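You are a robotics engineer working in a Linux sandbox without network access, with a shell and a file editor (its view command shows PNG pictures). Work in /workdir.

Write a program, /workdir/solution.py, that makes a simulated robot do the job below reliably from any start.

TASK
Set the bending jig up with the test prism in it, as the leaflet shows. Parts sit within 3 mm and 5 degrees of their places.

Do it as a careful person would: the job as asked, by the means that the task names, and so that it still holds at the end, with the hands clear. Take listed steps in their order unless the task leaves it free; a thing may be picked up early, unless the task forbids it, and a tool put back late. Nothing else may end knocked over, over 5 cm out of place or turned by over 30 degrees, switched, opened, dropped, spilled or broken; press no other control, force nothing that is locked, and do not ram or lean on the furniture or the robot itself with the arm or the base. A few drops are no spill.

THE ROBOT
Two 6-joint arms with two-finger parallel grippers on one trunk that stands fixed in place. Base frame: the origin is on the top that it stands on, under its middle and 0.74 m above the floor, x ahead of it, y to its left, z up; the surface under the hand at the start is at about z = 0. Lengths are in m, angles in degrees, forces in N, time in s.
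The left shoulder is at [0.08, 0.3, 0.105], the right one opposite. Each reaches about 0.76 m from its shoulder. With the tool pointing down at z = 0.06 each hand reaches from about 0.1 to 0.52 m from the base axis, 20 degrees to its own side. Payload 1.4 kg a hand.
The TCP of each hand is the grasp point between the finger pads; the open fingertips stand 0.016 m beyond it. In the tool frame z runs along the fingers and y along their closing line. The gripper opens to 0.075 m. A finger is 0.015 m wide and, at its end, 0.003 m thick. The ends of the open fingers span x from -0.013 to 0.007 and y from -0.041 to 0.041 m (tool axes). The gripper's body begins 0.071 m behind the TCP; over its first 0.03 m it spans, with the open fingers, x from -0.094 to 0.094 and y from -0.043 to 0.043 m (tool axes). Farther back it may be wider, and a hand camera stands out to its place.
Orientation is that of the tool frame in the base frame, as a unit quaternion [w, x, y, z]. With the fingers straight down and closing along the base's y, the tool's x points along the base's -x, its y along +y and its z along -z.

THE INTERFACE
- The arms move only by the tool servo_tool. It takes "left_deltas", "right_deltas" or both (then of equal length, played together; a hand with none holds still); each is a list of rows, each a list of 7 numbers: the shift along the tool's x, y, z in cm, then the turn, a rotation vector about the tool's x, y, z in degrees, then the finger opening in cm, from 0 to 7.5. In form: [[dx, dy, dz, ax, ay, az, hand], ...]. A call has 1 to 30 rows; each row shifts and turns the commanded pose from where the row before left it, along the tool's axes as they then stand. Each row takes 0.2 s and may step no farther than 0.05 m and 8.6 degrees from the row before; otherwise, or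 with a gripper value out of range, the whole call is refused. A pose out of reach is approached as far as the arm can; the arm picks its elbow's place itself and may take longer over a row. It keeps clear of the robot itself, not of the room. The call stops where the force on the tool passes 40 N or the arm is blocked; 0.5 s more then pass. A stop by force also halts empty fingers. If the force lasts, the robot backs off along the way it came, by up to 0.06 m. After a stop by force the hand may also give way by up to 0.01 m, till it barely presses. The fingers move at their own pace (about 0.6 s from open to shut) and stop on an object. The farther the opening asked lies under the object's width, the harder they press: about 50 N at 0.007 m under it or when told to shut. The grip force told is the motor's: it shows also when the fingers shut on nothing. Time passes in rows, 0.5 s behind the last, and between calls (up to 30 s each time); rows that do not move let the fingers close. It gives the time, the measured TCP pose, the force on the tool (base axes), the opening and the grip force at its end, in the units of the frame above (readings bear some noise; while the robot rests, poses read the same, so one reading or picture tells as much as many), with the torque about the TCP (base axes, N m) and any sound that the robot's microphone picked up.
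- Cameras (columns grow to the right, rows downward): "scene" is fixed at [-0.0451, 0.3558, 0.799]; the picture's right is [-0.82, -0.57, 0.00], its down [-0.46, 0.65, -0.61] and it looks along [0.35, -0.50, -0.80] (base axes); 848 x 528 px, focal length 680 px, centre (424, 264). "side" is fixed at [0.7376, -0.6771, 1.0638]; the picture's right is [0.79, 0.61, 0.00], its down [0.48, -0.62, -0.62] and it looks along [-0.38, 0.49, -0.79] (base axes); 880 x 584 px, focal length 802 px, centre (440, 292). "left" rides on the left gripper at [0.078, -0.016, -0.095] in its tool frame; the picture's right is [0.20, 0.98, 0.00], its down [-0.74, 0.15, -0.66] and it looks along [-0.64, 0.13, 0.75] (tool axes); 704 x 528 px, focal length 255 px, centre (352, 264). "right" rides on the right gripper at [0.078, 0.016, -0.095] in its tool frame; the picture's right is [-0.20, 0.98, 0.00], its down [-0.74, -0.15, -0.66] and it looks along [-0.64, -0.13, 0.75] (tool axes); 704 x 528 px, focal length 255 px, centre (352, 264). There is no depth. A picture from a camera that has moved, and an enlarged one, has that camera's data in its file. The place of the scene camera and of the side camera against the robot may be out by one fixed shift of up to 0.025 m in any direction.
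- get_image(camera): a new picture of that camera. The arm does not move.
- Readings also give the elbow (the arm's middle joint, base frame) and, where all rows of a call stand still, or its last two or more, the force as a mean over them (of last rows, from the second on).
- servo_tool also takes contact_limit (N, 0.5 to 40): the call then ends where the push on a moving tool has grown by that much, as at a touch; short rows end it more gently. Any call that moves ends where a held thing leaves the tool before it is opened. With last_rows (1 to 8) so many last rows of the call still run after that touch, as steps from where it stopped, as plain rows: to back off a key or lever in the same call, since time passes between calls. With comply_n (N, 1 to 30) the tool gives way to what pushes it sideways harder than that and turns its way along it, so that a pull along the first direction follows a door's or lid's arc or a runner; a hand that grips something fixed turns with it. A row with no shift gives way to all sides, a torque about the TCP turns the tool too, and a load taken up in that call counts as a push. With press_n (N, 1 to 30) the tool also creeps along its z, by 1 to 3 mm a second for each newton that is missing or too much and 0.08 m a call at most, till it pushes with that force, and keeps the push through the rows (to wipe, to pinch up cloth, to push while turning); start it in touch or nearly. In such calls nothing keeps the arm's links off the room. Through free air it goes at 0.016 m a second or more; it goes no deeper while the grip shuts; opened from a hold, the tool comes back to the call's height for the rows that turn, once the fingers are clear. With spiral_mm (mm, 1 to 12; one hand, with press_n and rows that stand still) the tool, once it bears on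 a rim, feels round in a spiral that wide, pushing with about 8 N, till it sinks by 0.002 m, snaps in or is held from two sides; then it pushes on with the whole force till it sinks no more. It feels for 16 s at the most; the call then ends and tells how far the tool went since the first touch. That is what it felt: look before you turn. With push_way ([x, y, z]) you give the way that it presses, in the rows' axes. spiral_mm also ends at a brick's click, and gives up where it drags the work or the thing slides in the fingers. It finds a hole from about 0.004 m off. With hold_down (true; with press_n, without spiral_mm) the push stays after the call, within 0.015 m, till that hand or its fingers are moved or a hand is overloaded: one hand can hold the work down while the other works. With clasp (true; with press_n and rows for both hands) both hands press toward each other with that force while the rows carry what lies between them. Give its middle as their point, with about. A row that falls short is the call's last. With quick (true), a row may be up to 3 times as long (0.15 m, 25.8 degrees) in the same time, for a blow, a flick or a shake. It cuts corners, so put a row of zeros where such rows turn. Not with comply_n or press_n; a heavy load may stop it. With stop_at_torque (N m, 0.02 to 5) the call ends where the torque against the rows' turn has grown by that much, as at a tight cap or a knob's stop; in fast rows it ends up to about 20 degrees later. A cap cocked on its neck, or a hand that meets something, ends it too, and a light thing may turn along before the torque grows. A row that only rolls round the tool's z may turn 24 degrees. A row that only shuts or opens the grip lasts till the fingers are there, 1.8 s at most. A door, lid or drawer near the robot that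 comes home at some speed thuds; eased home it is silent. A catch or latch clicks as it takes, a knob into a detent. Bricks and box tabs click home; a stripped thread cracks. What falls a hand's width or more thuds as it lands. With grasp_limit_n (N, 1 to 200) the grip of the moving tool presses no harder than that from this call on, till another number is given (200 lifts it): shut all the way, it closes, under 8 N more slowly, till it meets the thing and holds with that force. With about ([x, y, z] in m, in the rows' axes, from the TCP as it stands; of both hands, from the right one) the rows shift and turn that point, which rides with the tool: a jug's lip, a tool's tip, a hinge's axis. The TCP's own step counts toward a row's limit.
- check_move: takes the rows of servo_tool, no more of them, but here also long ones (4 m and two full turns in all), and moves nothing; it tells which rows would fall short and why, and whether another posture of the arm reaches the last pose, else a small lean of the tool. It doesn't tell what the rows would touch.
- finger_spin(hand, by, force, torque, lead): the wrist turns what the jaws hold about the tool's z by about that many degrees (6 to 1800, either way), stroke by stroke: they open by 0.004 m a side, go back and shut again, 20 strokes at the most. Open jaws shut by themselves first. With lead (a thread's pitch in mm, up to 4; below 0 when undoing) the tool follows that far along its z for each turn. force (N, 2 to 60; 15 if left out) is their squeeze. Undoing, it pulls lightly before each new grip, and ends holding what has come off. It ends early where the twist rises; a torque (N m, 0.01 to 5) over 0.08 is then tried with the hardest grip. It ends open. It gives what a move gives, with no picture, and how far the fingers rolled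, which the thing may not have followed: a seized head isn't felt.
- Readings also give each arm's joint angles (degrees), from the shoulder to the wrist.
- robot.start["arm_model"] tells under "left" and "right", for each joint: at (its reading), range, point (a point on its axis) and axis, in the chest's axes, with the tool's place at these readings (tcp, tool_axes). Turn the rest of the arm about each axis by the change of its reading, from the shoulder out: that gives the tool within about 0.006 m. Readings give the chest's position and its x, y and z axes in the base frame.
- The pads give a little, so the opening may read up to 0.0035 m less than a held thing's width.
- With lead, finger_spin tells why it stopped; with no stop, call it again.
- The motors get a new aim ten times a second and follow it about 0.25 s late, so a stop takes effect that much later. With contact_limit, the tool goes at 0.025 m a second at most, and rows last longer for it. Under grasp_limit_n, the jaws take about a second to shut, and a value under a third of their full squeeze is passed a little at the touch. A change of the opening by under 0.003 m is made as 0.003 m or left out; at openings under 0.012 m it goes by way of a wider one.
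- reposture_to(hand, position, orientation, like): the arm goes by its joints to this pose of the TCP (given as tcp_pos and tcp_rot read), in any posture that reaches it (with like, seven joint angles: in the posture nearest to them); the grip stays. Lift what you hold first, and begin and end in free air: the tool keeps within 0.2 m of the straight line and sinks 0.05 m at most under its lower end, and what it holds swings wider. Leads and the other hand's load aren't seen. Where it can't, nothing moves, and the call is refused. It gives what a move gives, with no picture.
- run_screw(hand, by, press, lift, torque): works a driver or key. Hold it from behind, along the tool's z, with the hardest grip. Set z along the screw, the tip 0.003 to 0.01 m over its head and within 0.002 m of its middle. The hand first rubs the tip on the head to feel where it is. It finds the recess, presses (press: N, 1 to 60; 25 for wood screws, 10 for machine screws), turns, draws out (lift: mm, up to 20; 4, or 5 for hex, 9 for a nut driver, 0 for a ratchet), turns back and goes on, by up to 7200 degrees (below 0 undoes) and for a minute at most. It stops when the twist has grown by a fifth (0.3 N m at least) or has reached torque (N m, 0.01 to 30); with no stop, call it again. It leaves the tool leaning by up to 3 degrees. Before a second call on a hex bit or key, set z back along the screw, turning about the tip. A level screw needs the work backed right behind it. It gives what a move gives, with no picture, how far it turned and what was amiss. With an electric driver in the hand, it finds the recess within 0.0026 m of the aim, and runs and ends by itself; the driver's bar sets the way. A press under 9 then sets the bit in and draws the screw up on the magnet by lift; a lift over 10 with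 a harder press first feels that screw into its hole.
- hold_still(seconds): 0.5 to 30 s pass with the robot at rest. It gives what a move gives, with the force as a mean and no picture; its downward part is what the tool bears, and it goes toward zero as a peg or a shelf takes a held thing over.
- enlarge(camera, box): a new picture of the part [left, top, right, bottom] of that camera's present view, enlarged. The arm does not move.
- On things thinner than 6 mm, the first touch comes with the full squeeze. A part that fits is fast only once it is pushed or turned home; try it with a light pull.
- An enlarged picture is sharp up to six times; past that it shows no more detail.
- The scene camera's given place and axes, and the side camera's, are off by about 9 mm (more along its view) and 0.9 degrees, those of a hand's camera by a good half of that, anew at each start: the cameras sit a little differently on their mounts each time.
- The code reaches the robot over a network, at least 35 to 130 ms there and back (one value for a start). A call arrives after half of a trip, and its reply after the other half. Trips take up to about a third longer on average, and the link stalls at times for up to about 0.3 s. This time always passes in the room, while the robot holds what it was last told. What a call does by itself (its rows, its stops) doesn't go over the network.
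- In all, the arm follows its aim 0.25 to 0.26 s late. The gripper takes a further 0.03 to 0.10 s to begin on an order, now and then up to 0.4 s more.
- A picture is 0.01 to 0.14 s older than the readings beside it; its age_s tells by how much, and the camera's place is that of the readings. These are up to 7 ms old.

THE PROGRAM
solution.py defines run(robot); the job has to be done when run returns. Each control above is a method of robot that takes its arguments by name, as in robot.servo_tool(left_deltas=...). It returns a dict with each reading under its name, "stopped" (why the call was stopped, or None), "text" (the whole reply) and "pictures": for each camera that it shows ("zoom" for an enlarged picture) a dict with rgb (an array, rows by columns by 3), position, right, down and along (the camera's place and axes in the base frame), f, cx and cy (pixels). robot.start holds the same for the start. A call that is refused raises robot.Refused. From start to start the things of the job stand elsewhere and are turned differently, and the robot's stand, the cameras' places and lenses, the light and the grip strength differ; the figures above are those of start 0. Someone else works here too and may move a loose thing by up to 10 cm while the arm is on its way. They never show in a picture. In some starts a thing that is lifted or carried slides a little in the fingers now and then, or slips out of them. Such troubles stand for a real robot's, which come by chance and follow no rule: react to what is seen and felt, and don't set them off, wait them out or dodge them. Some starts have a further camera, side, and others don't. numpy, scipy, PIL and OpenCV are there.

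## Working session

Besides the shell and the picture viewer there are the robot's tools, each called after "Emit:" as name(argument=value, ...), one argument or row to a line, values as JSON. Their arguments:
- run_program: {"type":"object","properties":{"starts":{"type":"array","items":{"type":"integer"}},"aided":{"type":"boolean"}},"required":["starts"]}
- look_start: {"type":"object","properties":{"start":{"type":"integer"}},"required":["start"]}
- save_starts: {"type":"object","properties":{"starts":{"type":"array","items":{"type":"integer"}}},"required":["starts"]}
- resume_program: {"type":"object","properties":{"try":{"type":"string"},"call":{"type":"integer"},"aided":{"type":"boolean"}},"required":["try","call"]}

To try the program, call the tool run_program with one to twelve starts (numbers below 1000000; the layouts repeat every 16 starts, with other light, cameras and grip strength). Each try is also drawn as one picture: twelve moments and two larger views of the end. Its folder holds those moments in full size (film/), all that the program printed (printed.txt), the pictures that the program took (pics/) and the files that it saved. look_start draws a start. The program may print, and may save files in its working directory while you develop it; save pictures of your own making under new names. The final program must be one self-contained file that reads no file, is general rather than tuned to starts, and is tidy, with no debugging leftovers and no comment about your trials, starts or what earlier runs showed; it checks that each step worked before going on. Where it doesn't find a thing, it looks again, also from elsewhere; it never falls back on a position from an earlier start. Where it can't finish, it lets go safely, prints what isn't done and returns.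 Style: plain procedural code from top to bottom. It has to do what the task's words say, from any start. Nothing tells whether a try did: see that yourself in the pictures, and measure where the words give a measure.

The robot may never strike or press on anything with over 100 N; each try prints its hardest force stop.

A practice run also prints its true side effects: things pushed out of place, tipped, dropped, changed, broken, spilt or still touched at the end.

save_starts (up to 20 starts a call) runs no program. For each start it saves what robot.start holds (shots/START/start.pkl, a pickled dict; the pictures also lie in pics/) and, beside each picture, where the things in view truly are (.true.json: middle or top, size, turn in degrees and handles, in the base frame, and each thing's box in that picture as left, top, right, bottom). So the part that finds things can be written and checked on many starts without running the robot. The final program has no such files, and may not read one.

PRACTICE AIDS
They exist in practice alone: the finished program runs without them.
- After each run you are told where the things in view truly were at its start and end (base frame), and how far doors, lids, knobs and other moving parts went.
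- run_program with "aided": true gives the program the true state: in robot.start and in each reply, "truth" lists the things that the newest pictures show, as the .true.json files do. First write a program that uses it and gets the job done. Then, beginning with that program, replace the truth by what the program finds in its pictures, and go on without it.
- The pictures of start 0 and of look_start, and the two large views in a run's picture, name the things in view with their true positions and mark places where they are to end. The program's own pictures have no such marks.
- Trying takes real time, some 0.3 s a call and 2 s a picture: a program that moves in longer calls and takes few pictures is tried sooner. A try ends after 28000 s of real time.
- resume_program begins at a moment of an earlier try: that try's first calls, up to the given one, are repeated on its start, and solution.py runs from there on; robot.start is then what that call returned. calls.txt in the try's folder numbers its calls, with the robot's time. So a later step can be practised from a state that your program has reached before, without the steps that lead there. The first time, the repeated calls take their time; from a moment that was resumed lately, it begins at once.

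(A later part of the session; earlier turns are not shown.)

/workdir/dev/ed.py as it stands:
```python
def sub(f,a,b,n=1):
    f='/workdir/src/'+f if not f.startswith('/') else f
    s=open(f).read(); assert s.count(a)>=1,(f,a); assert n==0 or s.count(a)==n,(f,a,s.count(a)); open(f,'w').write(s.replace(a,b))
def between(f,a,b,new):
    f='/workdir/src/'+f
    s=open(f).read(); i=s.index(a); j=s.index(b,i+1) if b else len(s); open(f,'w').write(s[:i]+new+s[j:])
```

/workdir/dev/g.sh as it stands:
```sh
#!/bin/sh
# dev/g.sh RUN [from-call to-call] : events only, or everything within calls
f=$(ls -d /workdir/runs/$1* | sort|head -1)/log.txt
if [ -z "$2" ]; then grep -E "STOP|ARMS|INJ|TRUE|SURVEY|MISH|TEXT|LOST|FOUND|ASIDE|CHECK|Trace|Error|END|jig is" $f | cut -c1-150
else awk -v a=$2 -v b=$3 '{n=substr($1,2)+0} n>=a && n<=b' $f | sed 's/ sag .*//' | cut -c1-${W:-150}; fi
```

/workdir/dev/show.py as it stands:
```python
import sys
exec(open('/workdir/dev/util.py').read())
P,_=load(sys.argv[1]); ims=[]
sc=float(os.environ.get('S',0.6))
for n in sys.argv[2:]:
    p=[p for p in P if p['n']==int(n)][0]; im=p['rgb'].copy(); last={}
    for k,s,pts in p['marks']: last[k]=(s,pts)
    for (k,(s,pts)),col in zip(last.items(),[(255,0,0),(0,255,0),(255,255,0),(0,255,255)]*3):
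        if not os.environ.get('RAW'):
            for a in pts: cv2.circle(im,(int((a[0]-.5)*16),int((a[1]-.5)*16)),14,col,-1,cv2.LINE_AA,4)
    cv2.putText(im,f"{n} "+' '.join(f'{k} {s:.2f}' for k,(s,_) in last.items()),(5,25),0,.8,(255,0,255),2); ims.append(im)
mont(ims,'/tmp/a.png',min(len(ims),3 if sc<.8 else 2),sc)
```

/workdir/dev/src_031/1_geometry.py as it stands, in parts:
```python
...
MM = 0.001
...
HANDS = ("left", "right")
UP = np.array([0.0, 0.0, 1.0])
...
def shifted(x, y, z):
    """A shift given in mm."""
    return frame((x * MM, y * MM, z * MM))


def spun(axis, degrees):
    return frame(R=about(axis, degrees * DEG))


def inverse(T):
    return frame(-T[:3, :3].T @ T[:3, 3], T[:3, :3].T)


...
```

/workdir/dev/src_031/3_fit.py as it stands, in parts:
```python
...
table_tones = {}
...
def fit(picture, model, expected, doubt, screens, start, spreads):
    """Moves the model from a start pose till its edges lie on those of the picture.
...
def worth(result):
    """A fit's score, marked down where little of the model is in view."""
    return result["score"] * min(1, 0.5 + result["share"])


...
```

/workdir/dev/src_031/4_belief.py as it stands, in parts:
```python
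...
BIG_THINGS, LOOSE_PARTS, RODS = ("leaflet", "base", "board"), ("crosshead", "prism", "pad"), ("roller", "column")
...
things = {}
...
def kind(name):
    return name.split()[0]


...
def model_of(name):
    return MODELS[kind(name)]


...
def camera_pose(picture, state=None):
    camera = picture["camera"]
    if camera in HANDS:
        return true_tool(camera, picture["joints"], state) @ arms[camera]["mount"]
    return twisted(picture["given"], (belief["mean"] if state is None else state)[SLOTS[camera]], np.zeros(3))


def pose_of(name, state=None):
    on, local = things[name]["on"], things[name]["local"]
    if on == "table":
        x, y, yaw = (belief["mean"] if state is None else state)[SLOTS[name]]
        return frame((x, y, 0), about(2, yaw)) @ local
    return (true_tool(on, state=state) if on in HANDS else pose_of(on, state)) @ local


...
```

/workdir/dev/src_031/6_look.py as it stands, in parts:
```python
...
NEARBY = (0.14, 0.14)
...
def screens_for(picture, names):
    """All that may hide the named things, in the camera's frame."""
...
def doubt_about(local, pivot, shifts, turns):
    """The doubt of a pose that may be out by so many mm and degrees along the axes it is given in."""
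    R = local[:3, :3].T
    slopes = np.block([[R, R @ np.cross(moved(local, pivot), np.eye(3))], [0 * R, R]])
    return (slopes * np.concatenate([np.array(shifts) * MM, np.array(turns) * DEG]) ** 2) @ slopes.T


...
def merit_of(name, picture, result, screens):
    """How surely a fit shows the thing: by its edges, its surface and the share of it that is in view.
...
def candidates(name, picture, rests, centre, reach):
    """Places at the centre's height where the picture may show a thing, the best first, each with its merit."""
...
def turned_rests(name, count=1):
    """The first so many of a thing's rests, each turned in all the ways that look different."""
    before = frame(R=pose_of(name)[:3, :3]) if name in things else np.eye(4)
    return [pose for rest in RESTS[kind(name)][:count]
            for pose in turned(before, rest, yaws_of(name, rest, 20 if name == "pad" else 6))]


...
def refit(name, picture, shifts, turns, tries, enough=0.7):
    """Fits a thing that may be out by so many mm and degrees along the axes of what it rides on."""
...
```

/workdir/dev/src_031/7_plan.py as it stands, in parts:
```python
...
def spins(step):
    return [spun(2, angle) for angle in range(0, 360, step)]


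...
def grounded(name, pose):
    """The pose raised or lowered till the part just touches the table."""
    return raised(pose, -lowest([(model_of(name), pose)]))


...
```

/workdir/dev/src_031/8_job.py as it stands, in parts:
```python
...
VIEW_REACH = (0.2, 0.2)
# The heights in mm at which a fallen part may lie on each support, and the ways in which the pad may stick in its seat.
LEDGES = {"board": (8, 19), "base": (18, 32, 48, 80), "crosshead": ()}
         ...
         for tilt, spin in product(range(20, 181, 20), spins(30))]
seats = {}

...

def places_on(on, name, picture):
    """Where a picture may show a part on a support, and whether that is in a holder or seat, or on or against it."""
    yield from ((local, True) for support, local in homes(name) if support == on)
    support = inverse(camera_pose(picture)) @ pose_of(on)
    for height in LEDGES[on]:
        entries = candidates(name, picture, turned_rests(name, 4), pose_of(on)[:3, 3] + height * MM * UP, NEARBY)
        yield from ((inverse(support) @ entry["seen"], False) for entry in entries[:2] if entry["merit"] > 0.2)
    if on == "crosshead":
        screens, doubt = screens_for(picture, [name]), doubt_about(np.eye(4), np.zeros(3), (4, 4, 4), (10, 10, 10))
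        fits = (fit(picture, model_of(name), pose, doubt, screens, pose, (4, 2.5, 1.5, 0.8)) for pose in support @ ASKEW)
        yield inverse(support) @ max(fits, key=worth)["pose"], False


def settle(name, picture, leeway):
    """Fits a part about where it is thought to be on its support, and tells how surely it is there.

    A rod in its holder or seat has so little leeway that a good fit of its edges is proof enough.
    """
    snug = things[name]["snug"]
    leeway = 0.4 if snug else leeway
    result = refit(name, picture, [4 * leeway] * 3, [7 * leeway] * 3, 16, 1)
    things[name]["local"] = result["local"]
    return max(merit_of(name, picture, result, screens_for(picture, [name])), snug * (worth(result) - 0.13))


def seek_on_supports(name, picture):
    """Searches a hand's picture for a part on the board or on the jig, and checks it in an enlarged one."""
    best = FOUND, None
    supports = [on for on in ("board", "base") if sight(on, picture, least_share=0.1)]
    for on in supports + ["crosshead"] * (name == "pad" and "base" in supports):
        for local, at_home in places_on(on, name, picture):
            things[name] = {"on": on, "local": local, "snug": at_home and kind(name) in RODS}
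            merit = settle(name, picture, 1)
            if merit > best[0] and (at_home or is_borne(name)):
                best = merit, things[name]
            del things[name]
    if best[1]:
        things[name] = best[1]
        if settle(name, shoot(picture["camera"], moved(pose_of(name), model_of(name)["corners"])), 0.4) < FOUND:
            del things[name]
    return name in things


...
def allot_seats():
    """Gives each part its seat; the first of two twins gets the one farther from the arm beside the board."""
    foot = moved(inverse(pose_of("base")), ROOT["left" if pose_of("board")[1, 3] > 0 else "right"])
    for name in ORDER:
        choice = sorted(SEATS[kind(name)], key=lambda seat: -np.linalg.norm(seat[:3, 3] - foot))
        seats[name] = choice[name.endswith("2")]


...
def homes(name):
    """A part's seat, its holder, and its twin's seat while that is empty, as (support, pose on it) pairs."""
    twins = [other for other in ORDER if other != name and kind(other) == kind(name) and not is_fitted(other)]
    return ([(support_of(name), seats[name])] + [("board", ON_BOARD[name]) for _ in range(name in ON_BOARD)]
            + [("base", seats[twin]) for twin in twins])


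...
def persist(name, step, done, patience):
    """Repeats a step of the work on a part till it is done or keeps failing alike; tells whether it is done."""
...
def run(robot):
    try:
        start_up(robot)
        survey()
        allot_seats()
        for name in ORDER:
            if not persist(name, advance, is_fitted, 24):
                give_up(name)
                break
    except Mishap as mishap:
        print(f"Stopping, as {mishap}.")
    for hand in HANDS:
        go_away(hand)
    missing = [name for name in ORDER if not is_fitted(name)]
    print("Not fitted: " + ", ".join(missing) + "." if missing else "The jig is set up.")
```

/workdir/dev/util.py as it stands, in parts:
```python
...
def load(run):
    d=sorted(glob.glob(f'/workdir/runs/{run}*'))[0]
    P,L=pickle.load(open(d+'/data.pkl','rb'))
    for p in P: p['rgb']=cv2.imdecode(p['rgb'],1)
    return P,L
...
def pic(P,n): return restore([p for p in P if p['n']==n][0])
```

Emit:
run_program(
  starts=[200,201,202,203,204,205,206,207,208,209],
)

```text
start 200: the program ran to its end; ended at 793 s after 336 calls; force stops 0; side effects: none; picture: runs/031_start200/film.png
truly, at the start (base frame, m): bending jig base middle [0.45, 0.119, 0.026], turned -33.0 degrees; support roller middle [0.292, -0.227, 0.021], turned -117.0 degrees; guide column middle [0.298, -0.139, 0.063], turned -117.0 degrees; support roller middle [0.267, -0.275, 0.021], turned -117.0 degrees; guide column middle [0.36, -0.172, 0.063], turned -117.0 degrees; test prism middle [0.146, 0.152, 0.02], turned -88.0 degrees; crosshead middle [0.395, 0.298, 0.019], turned 90.0 degrees; pressure pad middle [0.577, 0.281, 0.011], turned 78.0 degrees; jig parts board middle [0.301, -0.209, 0.016], turned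 -117.0 degrees; leaflet middle [0.696, -0.001, 0.133], turned -89.0 degrees
truly, at the end (base frame, m): bending jig base middle [0.45, 0.119, 0.026], turned -33.0 degrees; support roller middle [0.493, 0.092, 0.035], turned -34.0 degrees; guide column middle [0.418, 0.071, 0.073], turned -153.0 degrees; support roller middle [0.408, 0.148, 0.035], turned -33.0 degrees; guide column middle [0.482, 0.167, 0.073], turned -74.0 degrees; test prism middle [0.45, 0.121, 0.06], turned -33.0 degrees; crosshead middle [0.451, 0.119, 0.099], turned 147.0 degrees; pressure pad middle [0.451, 0.119, 0.122], turned 53.0 degrees
Trying again, as injected drop of column 2.
Trying again, as the crosshead is not where it should be.
Trying again, as the crosshead is not where it should be.
Trying again, as injected drop of pad.
The jig is set up.

start 201: the program ran to its end; ended at 473 s after 205 calls; force stops 0; side effects: none; picture: runs/031_start201/film.png
truly, at the start (base frame, m): bending jig base middle [0.325, -0.077, 0.026], turned -19.0 degrees; support roller middle [0.451, -0.417, 0.021], turned -83.0 degrees; guide column middle [0.407, -0.342, 0.063], turned -83.0 degrees; support roller middle [0.458, -0.471, 0.021], turned -83.0 degrees; guide column middle [0.476, -0.333, 0.063], turned -83.0 degrees; test prism middle [0.196, 0.155, 0.02], turned -7.0 degrees; crosshead middle [0.5, 0.16, 0.019], turned 27.0 degrees; pressure pad middle [0.314, 0.227, 0.011], turned 129.0 degrees; jig parts board middle [0.449, -0.397, 0.016], turned -83.0 degrees
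truly, at the end (base frame, m): bending jig base middle [0.325, -0.077, 0.026], turned -19.0 degrees; support roller middle [0.372, -0.092, 0.035], turned -19.0 degrees; guide column middle [0.306, -0.132, 0.073], turned -38.0 degrees; support roller middle [0.277, -0.061, 0.035], turned -19.0 degrees; guide column middle [0.343, -0.022, 0.073], turned -28.0 degrees; test prism middle [0.324, -0.076, 0.06], turned -19.0 degrees; crosshead middle [0.325, -0.077, 0.099], turned -19.0 degrees; pressure pad middle [0.326, -0.077, 0.122], turned 60.0 degrees
Trying again, as injected drop of roller 1.
The jig is set up.

start 202: the program ran to its end; ended at 2464 s after 540 calls; force stops 0; side effects: fj roller on the floor; picture: runs/031_start202/film.png
truly, at the start (base frame, m): bending jig base middle [0.398, -0.096, 0.026], turned 4.0 degrees; support roller middle [0.465, -0.375, 0.021], turned -66.0 degrees; guide column middle [0.399, -0.313, 0.063], turned -69.0 degrees; support roller middle [0.488, -0.425, 0.021], turned -65.0 degrees; guide column middle [0.463, -0.288, 0.063], turned -65.0 degrees; test prism middle [0.234, 0.153, 0.02], turned -141.0 degrees; crosshead middle [0.432, 0.108, 0.019], turned -88.0 degrees; pressure pad middle [0.569, 0.319, 0.011], turned 170.0 degrees; jig parts board middle [0.457, -0.357, 0.016], turned -65.0 degrees; leaflet middle [0.73, -0.08, 0.133], turned -90.0 degrees
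truly, at the end (base frame, m): bending jig base middle [0.398, -0.096, 0.026], turned 4.0 degrees; guide column middle [0.399, -0.313, 0.063], turned -69.0 degrees; support roller middle [0.488, -0.425, 0.021], turned -65.0 degrees; guide column middle [0.463, -0.288, 0.063], turned -65.0 degrees; test prism middle [0.234, 0.153, 0.02], turned -141.0 degrees; crosshead middle [0.432, 0.108, 0.019], turned -88.0 degrees; pressure pad middle [0.569, 0.319, 0.011], turned 170.0 degrees
Trying again, as injected drop of roller 1.
Trying again, as the roller 1 is not where it should be.
Trying again, as the roller 1 is not where it should be.
Trying again, as the roller 1 can't be found.
Trying again, as the roller 1 is not where it should be.
Trying again, as the roller 1 is not where it should be.
Trying again, as the roller 1 can't be found.
Trying again, as the roller 1 is not where it should be.
Trying again, as the roller 1 is not where it should be.
Trying again, as the roller 1 is not where it should be.
Trying again, as the roller 1 is not where it should be.
Trying again, as the roller 1 is not where it should be.
Trying again, as the roller 1 is not where it should be.
Not fitted: roller 1, roller 2, prism, column 1, column 2, crosshead, pad.

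start 203: the program ran to its end; ended at 1839 s after 489 calls; force stops 0; side effects: none; picture: runs/031_start203/film.png
truly, at the start (base frame, m): bending jig base middle [0.256, 0.097, 0.026], turned 124.0 degrees; support roller middle [0.333, -0.238, 0.021], turned -114.0 degrees; guide column middle [0.334, -0.15, 0.063], turned -114.0 degrees; support roller middle [0.31, -0.288, 0.021], turned -114.0 degrees; guide column middle [0.398, -0.179, 0.063], turned -114.0 degrees; test prism middle [0.317, 0.41, 0.02], turned 109.0 degrees; crosshead middle [0.498, 0.473, 0.019], turned -136.0 degrees; pressure pad middle [0.451, 0.351, 0.011], turned 108.0 degrees; jig parts board middle [0.341, -0.219, 0.016], turned -114.0 degrees; leaflet middle [0.724, 0.005, 0.133], turned -91.0 degrees
truly, at the end (base frame, m): bending jig base middle [0.256, 0.097, 0.026], turned 124.0 degrees; support roller middle [0.228, 0.139, 0.035], turned -57.0 degrees; guide column middle [0.208, 0.065, 0.073], turned -31.0 degrees; support roller middle [0.284, 0.055, 0.035], turned -56.0 degrees; guide column middle [0.304, 0.129, 0.073], turned -67.0 degrees; test prism middle [0.257, 0.097, 0.06], turned -56.0 degrees; crosshead middle [0.498, 0.473, 0.019], turned -136.0 degrees; pressure pad middle [0.451, 0.351, 0.011], turned 108.0 degrees
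Trying again, as injected drop of roller 2.
Trying again, as injected drop of column 2.
Trying again, as the column 2 is not where it should be.
Trying again, as the column 2 is not where it should be.
Trying again, as no hand can take the column 2 where it seems to lie.
Trying again, as no hand can take the column 2 where it seems to lie.
Trying again, as the column 2 is not where it should be.
Trying again, as the column 2 is not where it should be.
Trying again, as the column 2 is not where it should be.
Trying again, as the column 2 is not where it should be.
Trying again, as the column 2 is not where it should be.
Trying again, as the column 2 is not where it should be.
Not fitted: column 2, crosshead, pad.

start 204: the program ran to its end; ended at 782 s after 314 calls; force stops 0; side effects: none; picture: runs/031_start204/film.png
truly, at the start (base frame, m): bending jig base middle [0.277, -0.011, 0.026], turned 178.0 degrees; support roller middle [0.485, -0.192, 0.021], turned -87.0 degrees; guide column middle [0.447, -0.114, 0.063], turned -87.0 degrees; support roller middle [0.488, -0.247, 0.021], turned -87.0 degrees; guide column middle [0.517, -0.111, 0.063], turned -87.0 degrees; test prism middle [0.207, 0.24, 0.02], turned 141.0 degrees; crosshead middle [0.416, 0.203, 0.019], turned -25.0 degrees; pressure pad middle [0.219, 0.132, 0.011], turned 162.0 degrees; jig parts board middle [0.485, -0.172, 0.016], turned -87.0 degrees; leaflet middle [0.698, 0.061, 0.133], turned -83.0 degrees
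truly, at the end (base frame, m): bending jig base middle [0.277, -0.011, 0.026], turned 178.0 degrees; support roller middle [0.327, -0.012, 0.035], turned -2.0 degrees; guide column middle [0.275, -0.069, 0.073], turned 118.0 degrees; support roller middle [0.228, -0.009, 0.035], turned -2.0 degrees; guide column middle [0.279, 0.047, 0.073], turned -50.0 degrees; test prism middle [0.278, -0.011, 0.06], turned 178.0 degrees; crosshead middle [0.277, -0.011, 0.099], turned 178.0 degrees; pressure pad middle [0.277, -0.011, 0.122], turned 163.0 degrees
Trying again, as injected drop of roller 2.
Trying again, as injected drop of column 2.
Trying again, as the right arm was stopped: stopped in row 4 (right hand): the held thing left the tool; the commanded pose is now the measured one.
Trying again, as the column 2 is not where it should be.
The jig is set up.

start 205: the program ran to its end; ended at 493 s after 204 calls; force stops 0; side effects: none; picture: runs/031_start205/film.png
truly, at the start (base frame, m): bending jig base middle [0.215, 0.036, 0.026], turned -19.0 degrees; support roller middle [0.265, -0.259, 0.021], turned -105.0 degrees; guide column middle [0.252, -0.173, 0.063], turned -105.0 degrees; support roller middle [0.251, -0.312, 0.021], turned -105.0 degrees; guide column middle [0.32, -0.191, 0.063], turned -105.0 degrees; test prism middle [0.426, 0.283, 0.02], turned -179.0 degrees; crosshead middle [0.386, 0.051, 0.019], turned 167.0 degrees; pressure pad middle [0.462, 0.095, 0.011], turned 167.0 degrees; jig parts board middle [0.27, -0.24, 0.016], turned -105.0 degrees; leaflet middle [0.662, 0.115, 0.133], turned -79.0 degrees
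truly, at the end (base frame, m): bending jig base middle [0.215, 0.036, 0.026], turned -19.0 degrees; support roller middle [0.262, 0.02, 0.035], turned -19.0 degrees; guide column middle [0.196, -0.018, 0.073], turned -69.0 degrees; support roller middle [0.168, 0.054, 0.035], turned -19.0 degrees; guide column middle [0.234, 0.091, 0.073], turned -60.0 degrees; test prism middle [0.215, 0.036, 0.06], turned 160.0 degrees; crosshead middle [0.215, 0.036, 0.099], turned 160.0 degrees; pressure pad middle [0.215, 0.036, 0.122], turned 104.0 degrees; jig parts board middle [0.27, -0.24, 0.016], turned -105.0 degrees
Trying again, as injected drop of roller 1.
Trying again, as injected drop of prism.
The jig is set up.

start 206: the program ran to its end; ended at 583 s after 236 calls; force stops 0; side effects: none; picture: runs/031_start206/film.png
truly, at the start (base frame, m): bending jig base middle [0.357, 0.037, 0.026], turned -130.0 degrees; support roller middle [0.35, -0.299, 0.021], turned -75.0 degrees; guide column middle [0.296, -0.231, 0.063], turned -75.0 degrees; support roller middle [0.364, -0.352, 0.021], turned -75.0 degrees; guide column middle [0.364, -0.213, 0.063], turned -75.0 degrees; test prism middle [0.349, 0.329, 0.02], turned 109.0 degrees; crosshead middle [0.536, 0.075, 0.019], turned -179.0 degrees; pressure pad middle [0.555, 0.282, 0.011], turned 122.0 degrees; jig parts board middle [0.345, -0.28, 0.016], turned -75.0 degrees; leaflet middle [0.711, 0.083, 0.133], turned -86.0 degrees
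truly, at the end (base frame, m): bending jig base middle [0.357, 0.037, 0.026], turned -130.0 degrees; support roller middle [0.389, 0.076, 0.035], turned -131.0 degrees; guide column middle [0.313, 0.074, 0.073], turned -40.0 degrees; support roller middle [0.324, -0.001, 0.035], turned -131.0 degrees; guide column middle [0.401, -0.001, 0.073], turned -50.0 degrees; test prism middle [0.358, 0.037, 0.06], turned -131.0 degrees; crosshead middle [0.357, 0.037, 0.099], turned -130.0 degrees; pressure pad middle [0.357, 0.038, 0.122], turned 89.0 degrees
Trying again, as injected drop of roller 1.
Trying again, as the roller 1 is not where it should be.
Trying again, as injected drop of prism.
The jig is set up.

start 207: the program ran to its end; ended at 581 s after 224 calls; force stops 0; side effects: none; picture: runs/031_start207/film.png
truly, at the start (base frame, m): bending jig base middle [0.252, 0.073, 0.026], turned 136.0 degrees; support roller middle [0.319, -0.216, 0.021], turned -105.0 degrees; guide column middle [0.306, -0.13, 0.063], turned -105.0 degrees; support roller middle [0.306, -0.269, 0.021], turned -105.0 degrees; guide column middle [0.373, -0.147, 0.063], turned -105.0 degrees; test prism middle [0.436, 0.133, 0.02], turned 101.0 degrees; crosshead middle [0.448, 0.294, 0.019], turned -113.0 degrees; pressure pad middle [0.363, 0.468, 0.011], turned -11.0 degrees; jig parts board middle [0.324, -0.196, 0.016], turned -105.0 degrees; leaflet middle [0.695, 0.182, 0.133], turned -81.0 degrees
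truly, at the end (base frame, m): bending jig base middle [0.252, 0.073, 0.026], turned 136.0 degrees; support roller middle [0.215, 0.107, 0.035], turned -44.0 degrees; guide column middle [0.212, 0.031, 0.073], turned -74.0 degrees; support roller middle [0.288, 0.039, 0.035], turned -44.0 degrees; guide column middle [0.292, 0.115, 0.073], turned -107.0 degrees; test prism middle [0.251, 0.074, 0.06], turned 136.0 degrees; crosshead middle [0.252, 0.073, 0.099], turned 136.0 degrees; pressure pad middle [0.252, 0.073, 0.122], turned -89.0 degrees
Trying again, as the right arm was stopped: stopped in row 5 (right hand): the held thing left the tool; the commanded pose is now the measured one.
Trying again, as injected drop of crosshead.
Trying again, as injected drop of pad.
The jig is set up.

start 208: the program ran to its end; ended at 497 s after 215 calls; force stops 0; side effects: none; picture: runs/031_start208/film.png
truly, at the start (base frame, m): bending jig base middle [0.227, -0.064, 0.026], turned 105.0 degrees; support roller middle [0.241, -0.365, 0.021], turned -124.0 degrees; guide column middle [0.257, -0.279, 0.063], turned -124.0 degrees; support roller middle [0.21, -0.41, 0.021], turned -124.0 degrees; guide column middle [0.315, -0.318, 0.063], turned -124.0 degrees; test prism middle [0.389, 0.035, 0.02], turned 74.0 degrees; crosshead middle [0.493, 0.097, 0.019], turned 174.0 degrees; pressure pad middle [0.205, 0.231, 0.011], turned 174.0 degrees; jig parts board middle [0.252, -0.348, 0.016], turned -124.0 degrees; leaflet middle [0.676, -0.071, 0.133], turned -91.0 degrees
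truly, at the end (base frame, m): bending jig base middle [0.227, -0.064, 0.026], turned 105.0 degrees; support roller middle [0.214, -0.016, 0.035], turned -75.0 degrees; guide column middle [0.171, -0.078, 0.073], turned -66.0 degrees; support roller middle [0.239, -0.113, 0.035], turned -75.0 degrees; guide column middle [0.283, -0.05, 0.073], turned -75.0 degrees; test prism middle [0.227, -0.064, 0.06], turned 105.0 degrees; crosshead middle [0.227, -0.064, 0.099], turned 105.0 degrees; pressure pad middle [0.228, -0.064, 0.122], turned -180.0 degrees; jig parts board middle [0.252, -0.348, 0.016], turned -124.0 degrees
Trying again, as injected drop of roller 1.
Trying again, as the roller 1 is not in the fingers.
The jig is set up.

start 209: the program ran to its end; ended at 513 s after 227 calls; force stops 0; side effects: none; picture: runs/031_start209/film.png
truly, at the start (base frame, m): bending jig base middle [0.342, -0.003, 0.026], turned 30.0 degrees; support roller middle [0.425, -0.31, 0.021], turned -114.0 degrees; guide column middle [0.426, -0.223, 0.063], turned -114.0 degrees; support roller middle [0.403, -0.361, 0.021], turned -114.0 degrees; guide column middle [0.49, -0.251, 0.063], turned -114.0 degrees; test prism middle [0.356, 0.369, 0.02], turned 127.0 degrees; crosshead middle [0.503, 0.256, 0.019], turned 177.0 degrees; pressure pad middle [0.15, 0.08, 0.011], turned 132.0 degrees; jig parts board middle [0.434, -0.292, 0.016], turned -114.0 degrees; leaflet middle [0.694, -0.032, 0.133], turned -88.0 degrees
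truly, at the end (base frame, m): bending jig base middle [0.342, -0.003, 0.026], turned 30.0 degrees; support roller middle [0.385, 0.022, 0.035], turned -150.0 degrees; guide column middle [0.371, -0.053, 0.073], turned -90.0 degrees; support roller middle [0.299, -0.028, 0.035], turned 30.0 degrees; guide column middle [0.313, 0.047, 0.073], turned -60.0 degrees; test prism middle [0.342, -0.003, 0.06], turned -150.0 degrees; crosshead middle [0.343, -0.003, 0.099], turned -150.0 degrees; pressure pad middle [0.343, -0.002, 0.122], turned 107.0 degrees
Trying again, as injected drop of roller 2.
Trying again, as injected drop of column 1.
The jig is set up.
```

```bash
cd /workdir; for n in 200 203 202; do echo == $n; dev/g.sh 031_start$n | grep -v ARMS | head -48; done
```

```text
== 200
[30 95s] SURVEY {'base': [450, 119], 'crosshead': [395, 297], 'pad': [578, 280], 'leaflet': [699, 0], 'board': [302, -209], 'prism': [146, 152]}
[54 143s] CHECK roller 1 [0.1 0.1 0.1] 0.2
[83 200s] CHECK roller 2 [-0.7  0.1  0.3] 0.2
[96 239s] ASIDE prism [260. 135.  20.]
[126 296s] CHECK prism [-0.7  1.1 -1. ] 0.2
[150 344s] CHECK column 1 [0.3 0.2 0.2] 0.0
[163 377s] INJECT column 2 [ 302. -136.  134.]
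[164 378s] MISHAP injected drop of column 2
[164 378s] LOST column 2 [ 302. -136.  134.]
[167 380s] FOUND column 2 board [ 298. -138.   62.] z [-0.01 -0.    1.  ] # 54
[193 450s] CHECK column 2 [ 0.4  0.3 -0.5] 0.2
[202 466s] ASIDE crosshead [350. 270.   0.]
[227 528s] LOST crosshead [351. 271.  20.]
[227 528s] MISHAP the crosshead is not where it should be
[230 530s] FOUND crosshead table [447. 330.  16.] z [ 0.66 -0.75  0.  ] # 71
[236 571s] LOST crosshead [460. 316.  16.]
[236 571s] MISHAP the crosshead is not where it should be
[238 571s] FOUND crosshead table [428. 321.   0.] z [0. 0. 1.] # 74
[246 590s] ASIDE crosshead [350. 270.   0.]
[288 684s] CHECK crosshead [ 0.2 -0.4 -0.5] 0.2
[306 729s] INJECT pad [578. 281.  23.]
[307 730s] MISHAP injected drop of pad
[307 730s] LOST pad [578. 281.  34.]
[310 732s] FOUND pad table [574. 280.   0.] z [0. 0. 1.] # 92
[334 782s] CHECK xh [1.2 0.9 0.1] [ 0.5  0.4 -0.6]
[334 782s] CHECK pad [ 0.5 -0.8  0.7] 0.2
[336 793s] END real 1083 cpu 126 MB 231
== 203
[31 92s] SURVEY {'crosshead': [498, 473], 'prism': [316, 410], 'pad': [451, 350], 'leaflet': [727, 6], 'board': [343, -220], 'base': [258, 97]}
[50 128s] CHECK roller 1 [-0.1  0.2  0. ] 0.2
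[61 153s] TEXT heard: thud
[62 154s] INJECT roller 2 [ 345. -219.  173.]
[63 155s] MISHAP injected drop of roller 2
[63 155s] LOST roller 2 [ 346. -219.  173.]
[66 157s] FOUND roller 2 board [ 327. -266.   15.] z [ 0.94 -0.33  0.01] # 27
[95 209s] CHECK roller 2 [ 0.7  0.5 -0.1] 0.7
[119 270s] CHECK prism [ 0.7  0.2 -1.2] 0.2
[144 330s] CHECK column 1 [-0.5  0.9 -0.3] 0.4
[154 353s] INJECT column 2 [215.  58. 129.]
[155 355s] MISHAP injected drop of column 2
[155 355s] LOST column 2 [215.  58. 129.]
[199 578s] FOUND column 2 base [212.  63.  75.] z [0.08 0.02 1.  ] # 69
[204 613s] LOST column 2 [212.  63.  75.]
[204 613s] MISHAP the column 2 is not where it should be
[222 677s] FOUND column 2 board [ 310. -137.   17.] z [-0.39 -0.92 -0.02] # 82
[228 715s] LOST column 2 [ 310. -137.   17.]
[228 715s] MISHAP the column 2 is not where it should be
[230 715s] FOUND column 2 table [ 297. -160.    7.] z [-0.41 -0.91  0.  ] # 85
[230 715s] LOST column 2 [ 297. -160.    7.]
[230 715s] MISHAP no hand can take the column 2 where it seems to lie
[232 715s] FOUND column 2 table [ 297. -160.    7.] z [-0.41 -0.91  0.  ] # 87
[232 715s] LOST column 2 [ 297. -160.    7.]
[232 715s] MISHAP no hand can take the column 2 where it seems to lie
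[264 871s] FOUND column 2 base [211.  62.  75.] z [0.09 0.02 1.  ] # 104
[269 903s] LOST column 2 [211.  62.  75.]
[269 903s] MISHAP the column 2 is not where it should be
[303 1042s] FOUND column 2 base [211.  62.  73.] z [ 0.07 -0.02  1.  ] # 121
[308 1072s] LOST column 2 [211.  62.  73.]
[308 1072s] MISHAP the column 2 is not where it should be
[343 1214s] FOUND column 2 base [211.  62.  75.] z [0.09 0.01 1.  ] # 139
[348 1245s] LOST column 2 [211.  62.  75.]
[348 1245s] MISHAP the column 2 is not where it should be
[364 1311s] FOUND column 2 board [ 373. -119.   19.] z [ 0.92 -0.39  0.04] # 147
[371 1348s] LOST column 2 [ 373. -119.   19.]
[371 1348s] MISHAP the column 2 is not where it should be
[398 1463s] FOUND column 2 base [207.  63.  75.] z [-0.06  0.01  1.  ] # 161
[403 1495s] LOST column 2 [207.  63.  75.]
[403 1495s] MISHAP the column 2 is not where it should be
[431 1612s] FOUND column 2 base [207.  62.  75.] z [-0.06  0.01  1.  ] # 174
[436 1644s] LOST column 2 [207.  63.  75.]
[436 1644s] MISHAP the column 2 is not where it should be
[465 1758s] FOUND column 2 base [207.  63.  75.] z [-0.06  0.01  1.  ] # 188
[470 1794s] CHECK column 2 [ 1.7 -1.2  2.1] 0.9
[473 1798s] CHECK column 2 [ 3.1 -1.6  2.4] 0.3
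[487 1827s] CHECK column 2 [ 0.8  0.1 -0.4] 0.6
[489 1838s] END real 2653 cpu 621 MB 271
== 202
[32 95s] SURVEY {'crosshead': [433, 107], 'pad': [573, 319], 'board': [457, -358], 'base': [400, -96], 'prism': [238, 155], 'leaflet': [732, -81]}
[42 117s] INJECT roller 1 [ 486. -233.  160.]
[43 118s] TEXT heard: thud, thud
[43 118s] MISHAP injected drop of roller 1
[43 118s] LOST roller 1 [ 486. -233.  159.]
[84 327s] FOUND roller 1 board [ 465. -376.   21.] z [-0.91 -0.41 -0.01] # 38
[89 357s] LOST roller 1 [ 465. -376.   21.]
[89 357s] MISHAP the roller 1 is not where it should be
[93 368s] FOUND roller 1 board [ 499. -431.   23.] z [-0.9  -0.43 -0.02] # 42
[95 388s] LOST roller 1 [ 499. -431.   23.]
[95 388s] MISHAP the roller 1 is not where it should be
[146 623s] MISHAP the roller 1 can't be found
[187 814s] FOUND roller 1 board [ 465. -377.   22.] z [-0.91 -0.41 -0.01] # 87
[192 843s] LOST roller 1 [ 465. -377.   22.]
[192 843s] MISHAP the roller 1 is not where it should be
[234 1036s] FOUND roller 1 board [ 456. -369.   25.] z [-0.52 -0.83 -0.18] # 108
[239 1063s] LOST roller 1 [ 456. -369.   25.]
[239 1063s] MISHAP the roller 1 is not where it should be
[290 1291s] MISHAP the roller 1 can't be found
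[304 1345s] FOUND roller 1 board [ 463. -364.   20.] z [-0.93 -0.37 -0.  ] # 141
[310 1380s] LOST roller 1 [ 463. -364.   20.]
[310 1380s] MISHAP the roller 1 is not where it should be
[353 1576s] FOUND roller 1 board [ 465. -377.   22.] z [-0.91 -0.41 -0.  ] # 162
[358 1605s] LOST roller 1 [ 465. -377.   22.]
[358 1605s] MISHAP the roller 1 is not where it should be
[397 1797s] FOUND roller 1 board [ 465. -377.   21.] z [-0.91 -0.41 -0.  ] # 180
[402 1827s] LOST roller 1 [ 465. -377.   21.]
[402 1827s] MISHAP the roller 1 is not where it should be
[444 2010s] FOUND roller 1 board [ 465. -377.   21.] z [-0.91 -0.41 -0.  ] # 201
[449 2038s] LOST roller 1 [ 465. -377.   21.]
[449 2038s] MISHAP the roller 1 is not where it should be
[489 2210s] FOUND roller 1 board [ 465. -377.   21.] z [-0.91 -0.41 -0.  ] # 220
[494 2240s] LOST roller 1 [ 465. -377.   21.]
[494 2240s] MISHAP the roller 1 is not where it should be
[533 2426s] FOUND roller 1 board [ 465. -377.   21.] z [-0.91 -0.41  0.  ] # 238
[538 2454s] LOST roller 1 [ 465. -377.   21.]
[538 2454s] MISHAP the roller 1 is not where it should be
[540 2464s] END real 3731 cpu 1002 MB 282
```

```bash
cd /workdir && dev/g.sh 031_start203 155 160 | grep -v "cand" | cut -c1-120 | head -30;  dev/g.sh 031_start203 198 204 | grep -v "cand" | cut -c1-120 | tail -22; S=0.75 python3 dev/show.py 031_start203 50 51 68 69 70 71
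```

```text
[155 355s] MISHAP injected drop of column 2
[155 355s] LOST column 2 [215.  58. 129.]
[156 356s]   fingers right 26 26.1 0.0
[157 356s]   fit #53 right f255 base s=0.74 sh=0.61 chi=2 [ 2.3  0.4 -0.4] [-0.3 -0.2 -0.4]
[157 356s]   fit #53 right f255 base s=0.74 sh=0.60 chi=1 [ 2.4  0.3 -0.4] [-0.4 -0.2 -0.4]
[157 356s]   fit #53 right f255 column s=0.28 sh=0.78 chi=0 [ 0.4 -0.1 -0.3] [ 1.3 -0.6  0. ]
[157 356s]   fit #53 right f255 column s=0.32 sh=1.00 chi=0 [-0.1 -0.   0.3] [ 0.6 -0.1  0. ]
[157 356s]   fit #53 right f255 column s=0.37 sh=0.77 chi=0 [-0.   0.  -0.4] [ 0. -0. -0.]
[157 356s]   fit #53 right f255 column s=0.33 sh=1.00 chi=0 [-0.1  0.4 -0.3] [2.3 0.3 0. ]
[157 356s]   fit #53 right f255 column s=0.40 sh=0.76 chi=0 [-0.1  0.2 -0.1] [-0.1 -0.1  0. ]
[159 377s]   swing r z=246 err [ 3.7  1.2 -2.8] 0.3 F [-3. -2.  5.] w=26.1
[198 578s]   fit #68 right f255 column s=0.42 sh=1.00 chi=0 [-0.3  0.7 -0. ] [1.6 0.8 0. ]
[198 578s]   fit #68 right f255 column s=0.56 sh=0.97 chi=0 [ 0.1 -0.1 -0.1] [0.4 0.4 0. ]
[198 578s]   fit #68 right f255 column s=0.46 sh=1.00 chi=0 [ 0.5 -1.   0.2] [-1.4 -0.6  0. ]
[198 578s]   fit #68 right f255 column s=0.74 sh=0.75 chi=7 [2.1 2.  1.1] [-3.9  2.5  0. ]
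[198 578s]   fit #68 right f255 column s=0.46 sh=1.00 chi=5 [-7.8  2.   2.8] [ 5.8 -1.2  0. ]
[198 578s]   fit #68 right f255 column s=0.39 sh=0.88 chi=0 [-0.1 -0.3  0.6] [ 2.6 -0.8  0. ]
[198 578s]   fit #68 right f255 column s=0.47 sh=1.00 chi=0 [ 0.6 -0.9 -1. ] [-0.3 -0.1 -0. ]
[198 578s]   fit #68 right f255 column s=0.40 sh=1.00 chi=0 [ 0.1 -0.1  0.3] [0.4 0.4 0. ]
[198 578s]   fit #68 right f255 column s=0.50 sh=1.00 chi=1 [3.3 2.2 0. ] [ 0.2 -0.6  0. ]
[198 578s]   fit #68 right f255 column s=0.64 sh=1.00 chi=1 [-0.2 -3.   1.6] [ 5.2 -0.3 -0. ]
[198 578s]   fit #68 right f255 column s=0.52 sh=1.00 chi=3 [ 2.   1.1 -0.7] [-11.4  -1.9   0. ]
[199 578s]   fit #69 right f852 column s=0.65 sh=0.75 chi=1 [ 0.5 -0.1  1. ] [-0.7 -0.9  0. ]
[199 578s] FOUND column 2 base [212.  63.  75.] z [0.08 0.02 1.  ] # 69
[199 578s] PLAN column 2 ('left', 0.17, [-51, 5, 102, 68, 6, -6], [-55, 2, 105, 65, 2, 1], [3.0, 0.0, 36.0], 40)
[201 603s]   swing r z=246 err [3.  4.5 0.1] 0.5 F [-2.  2.  1.] w=26.1
[203 613s]   swing l z=168 err [ 1.9 -0.6 -0.1] 0.3 F [ 0. -0.  2.] w=39.7
[204 613s]   rss 168 245
[204 613s]   fit #70 left f449 base s=0.74 sh=0.59 chi=1 [-0.1 -0.3  0.4] [-0.3  0.   0. ]
[204 613s]   fit #70 left f449 base s=0.74 sh=0.59 chi=0 [-0.2 -0.3  0.4] [-0.3  0.1  0. ]
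[204 613s]   fit #70 left f449 column s=0.34 sh=0.80 chi=1 [0.  0.9 0.2] [-1.7 -0.  -0. ]
[204 613s] LOST column 2 [212.  63.  75.]
[204 613s] MISHAP the column 2 is not where it should be
```

View /tmp/a.png

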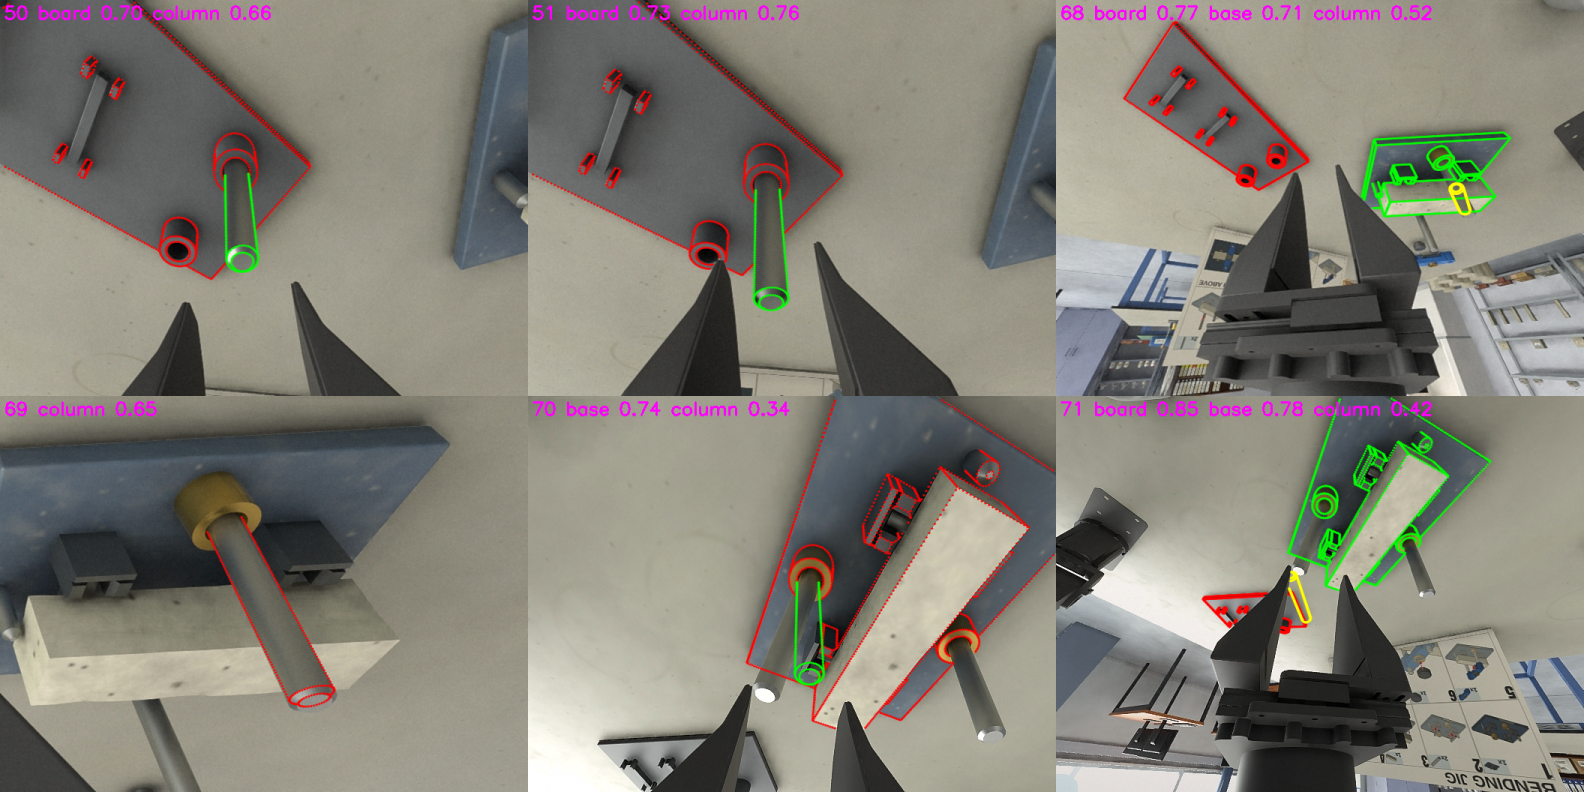

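```bash
cd /workdir && cat > /tmp/e.py <<'E'
exec(open('/workdir/dev/ed.py').read())
between("8_job.py",'# The heights in mm at which','seats = {}','''# The heights in mm at which a fallen part may lie on each support, and the ways in which it may stick in its seat.
LEDGES = {"board": (8, 19), "base": (18, 32, 48, 80), "crosshead": ()}
ASKEW = {"column": [shifted(0, 0, -44) @ spin @ spun(0, tilt) @ shifted(0, 0, 44) for tilt, spin in product((4, 8), spins(20))],
         "pad": [shifted(0, 0, 6) @ grounded("pad", spin @ spun(0, tilt) @ shifted(0, 0, -13))
                 for tilt, spin in product(range(20, 181, 20), spins(30))]}
''')
between("8_job.py",'def places_on(','def seek_on_supports(','''def places_on(on, name, picture):
    """Where a picture may show a part on a support, and whether that is in a holder or seat, or on or against it."""
    model, screens = model_of(name), screens_for(picture, [name])
    support = inverse(camera_pose(picture)) @ pose_of(on)
    doubt = doubt_about(np.eye(4), np.zeros(3), *(((1, 1, 1), (2, 2, 2)) if kind(name) in RODS else ((4, 4, 4), (10, 10, 10))))
    for home in (local for other, local in homes(name) if other == on):
        poses = (support @ home @ askew for askew in [np.eye(4), *ASKEW.get(kind(name), ())])
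        fits = (fit(picture, model, pose, doubt, screens, pose, (4, 2.5, 1.5, 0.8)) for pose in poses)
        yield inverse(support) @ max(fits, key=worth)["pose"], True
    for height in LEDGES[on]:
        entries = candidates(name, picture, turned_rests(name, 4), pose_of(on)[:3, 3] + height * MM * UP, NEARBY)
        yield from ((inverse(support) @ entry["seen"], False) for entry in entries[:2] if entry["merit"] > 0.2)


def settle(name, picture, leeway):
    """Fits a part about where it is thought to be on its support, and tells how surely it is there.

    A column that stands in a bush shows little gloss, but no other edges lie like its own.
    """
    result = refit(name, picture, [4 * leeway] * 3, [7 * leeway] * 3, 16, 1)
    things[name]["local"] = result["local"]
    standing = kind(name) == "column" and things[name]["at home"]
    return max(merit_of(name, picture, result, screens_for(picture, [name])), standing * (worth(result) - 0.13))


''')
sub("8_job.py",'''            things[name] = {"on": on, "local": local, "snug": at_home and kind(name) in RODS}
            merit = settle(name, picture, 1)
''','''            things[name] = {"on": on, "local": local, "at home": at_home}
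            merit = settle(name, picture, 0.4 if at_home and kind(name) in RODS else 1)
''')
sub("8_job.py",'persist(name, advance, is_fitted, 24)','persist(name, advance, is_fitted, 30)')
E
python3 /tmp/e.py && ./build.sh && cat > /tmp/t.py <<'E'
exec(open('/workdir/dev/util.py').read())
import time
LEDGES.update(board=(),base=())
for run,name,ns in (('031_start203','column 2',range(53,73)),('030_start195','pad',(76,78,92)),('030_start196','pad',(82,)),('030_start199','column 1',(57,59,64)),('030_start193','column 2',(52,53,54,55,56,63,77,89)),('031_start202','roller 1',(37,38,86,87))):
  P,_=load(run)
  for n in ns:
    p=pic(P,n); allot_seats(); things.pop(name,None); table_tones.clear()
    if p['camera'] not in HANDS: continue
    shoot=lambda *a: p
    t=time.time()
    ok=seek_on_supports(name,p)
    print(run,n,round(p['f']),name,ok and (things[name]['on'],(things[name]['local'][:3,3]/MM).round().tolist(),things[name]['local'][:3,2]),round(time.time()-t,1))
E
python3 /tmp/t.py
```

```text
2026 solution.py
031_start203 53 255 column 2 ('base', [6.0, -60.0, 74.0], array([ 0.14, -0.  ,  0.99])) 1.7
031_start203 54 255 column 2 False 2.7
031_start203 60 255 column 2 ('base', [7.0, -61.0, 72.0], array([ 0.13, -0.06,  0.99])) 2.8
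031_start203 61 587 column 2 ('base', [6.0, -61.0, 72.0], array([ 0.14, -0.06,  0.99])) 2.8
031_start203 62 497 column 2 ('base', [6.0, -61.0, 72.0], array([ 0.14, -0.07,  0.99])) 3.0
031_start203 63 255 column 2 ('base', [6.0, -61.0, 72.0], array([ 0.13, -0.1 ,  0.99])) 2.8
031_start203 64 255 column 2 False 2.5
031_start203 65 255 column 2 ('base', [6.0, -61.0, 72.0], array([ 0.15, -0.07,  0.99])) 1.6
031_start203 66 255 column 2 ('base', [7.0, -61.0, 73.0], array([ 0.15, -0.08,  0.99])) 2.1
031_start203 67 635 column 2 ('base', [7.0, -61.0, 72.0], array([ 0.14, -0.08,  0.99])) 2.1
031_start203 68 255 column 2 ('base', [2.0, -56.0, 74.0], array([0.04, 0.07, 1.  ])) 2.7
031_start203 69 852 column 2 False 1.5
031_start203 70 449 column 2 False 1.7
031_start203 71 255 column 2 False 1.6
031_start203 72 255 column 2 ('base', [8.0, -61.0, 72.0], array([ 0.15, -0.08,  0.99])) 2.9
030_start195 76 255 pad ('crosshead', [-9.0, 9.0, 44.0], array([ 0.62, -0.59,  0.52])) 4.0
030_start195 78 255 pad ('crosshead', [-10.0, 9.0, 45.0], array([ 0.62, -0.6 ,  0.5 ])) 4.0
030_start195 92 255 pad ('crosshead', [-9.0, 10.0, 44.0], array([ 0.63, -0.59,  0.51])) 3.7
030_start196 82 255 pad ('crosshead', [3.0, -0.0, 30.0], array([-0.02, -0.01,  1.  ])) 3.7
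030_start199 57 255 column 1 ('base', [1.0, 58.0, 73.0], array([-0.01, -0.01,  1.  ])) 2.7
030_start199 59 255 column 1 ('base', [-0.0, 58.0, 73.0], array([ 0., -0.,  1.])) 3.9
030_start199 64 255 column 1 ('base', [0.0, 58.0, 73.0], array([-0.01, -0.01,  1.  ])) 3.9
030_start193 52 417 column 2 False 2.2
030_start193 53 505 column 2 ('board', [-61.0, -34.0, 62.0], array([ 0.01, -0.02,  1.  ])) 1.6
030_start193 54 400 column 2 ('board', [-61.0, -34.0, 62.0], array([ 0.  , -0.01,  1.  ])) 1.7
030_start193 55 255 column 2 ('board', [-62.0, -33.0, 62.0], array([ 0.01, -0.01,  1.  ])) 2.6
030_start193 56 255 column 2 ('board', [-61.0, -35.0, 62.0], array([-0.  ,  0.01,  1.  ])) 2.7
030_start193 63 848 column 2 ('board', [-60.0, -34.0, 63.0], array([-0., -0.,  1.])) 1.5
030_start193 77 852 column 2 ('board', [-60.0, -34.0, 64.0], array([ 0., -0.,  1.])) 1.8
030_start193 89 852 column 2 ('board', [-60.0, -34.0, 63.0], array([-0.  , -0.01,  1.  ])) 1.4
031_start202 37 255 roller 1 False 1.5
031_start202 38 848 roller 1 False 1.0
031_start202 86 255 roller 1 False 1.2
031_start202 87 852 roller 1 False 1.0
```

```bash
cd /workdir && sed -i 's/product((4, 8), spins(20))/product((4.5, 9), spins(15))/' src/8_job.py && ./build.sh && sed -i "s/^for run,name,ns in .*/for run,name,ns in (('031_start203','column 2',(54,64,68,69,70,71)),):/" /tmp/t.py && cat >> /tmp/t.py <<'E'
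    for local,home in places_on('base',name,p):
        things[name]={'on':'base','local':local,'at home':True}; m=settle(name,p,0.4); L=things[name]['local']; print('    ',(L[:3,3]/MM).round(),L[:3,2],round(m,2))
E
python3 /tmp/t.py
```

```text
2026 solution.py
031_start203 54 255 column 2 False 2.5
     [  8. -61.  73.] [ 0.17 -0.08  0.98] 0.47
031_start203 64 255 column 2 ('base', [7.0, -59.0, 75.0], array([0.19, 0.02, 0.98])) 2.9
     [  7. -58.  74.] [0.19 0.03 0.98] 0.51
031_start203 68 255 column 2 ('base', [2.0, -56.0, 74.0], array([0.04, 0.07, 1.  ])) 3.0
     [  2. -55.  73.] [0.04 0.08 1.  ] 0.61
031_start203 69 852 column 2 False 1.7
     [  5. -60.  73.] [ 0.12 -0.03  0.99] 0.5
031_start203 70 449 column 2 False 1.9
     [  7. -61.  73.] [ 0.17 -0.08  0.98] 0.48
031_start203 71 255 column 2 False 1.6
     [  7. -61.  73.] [ 0.17 -0.08  0.98] 0.48
```

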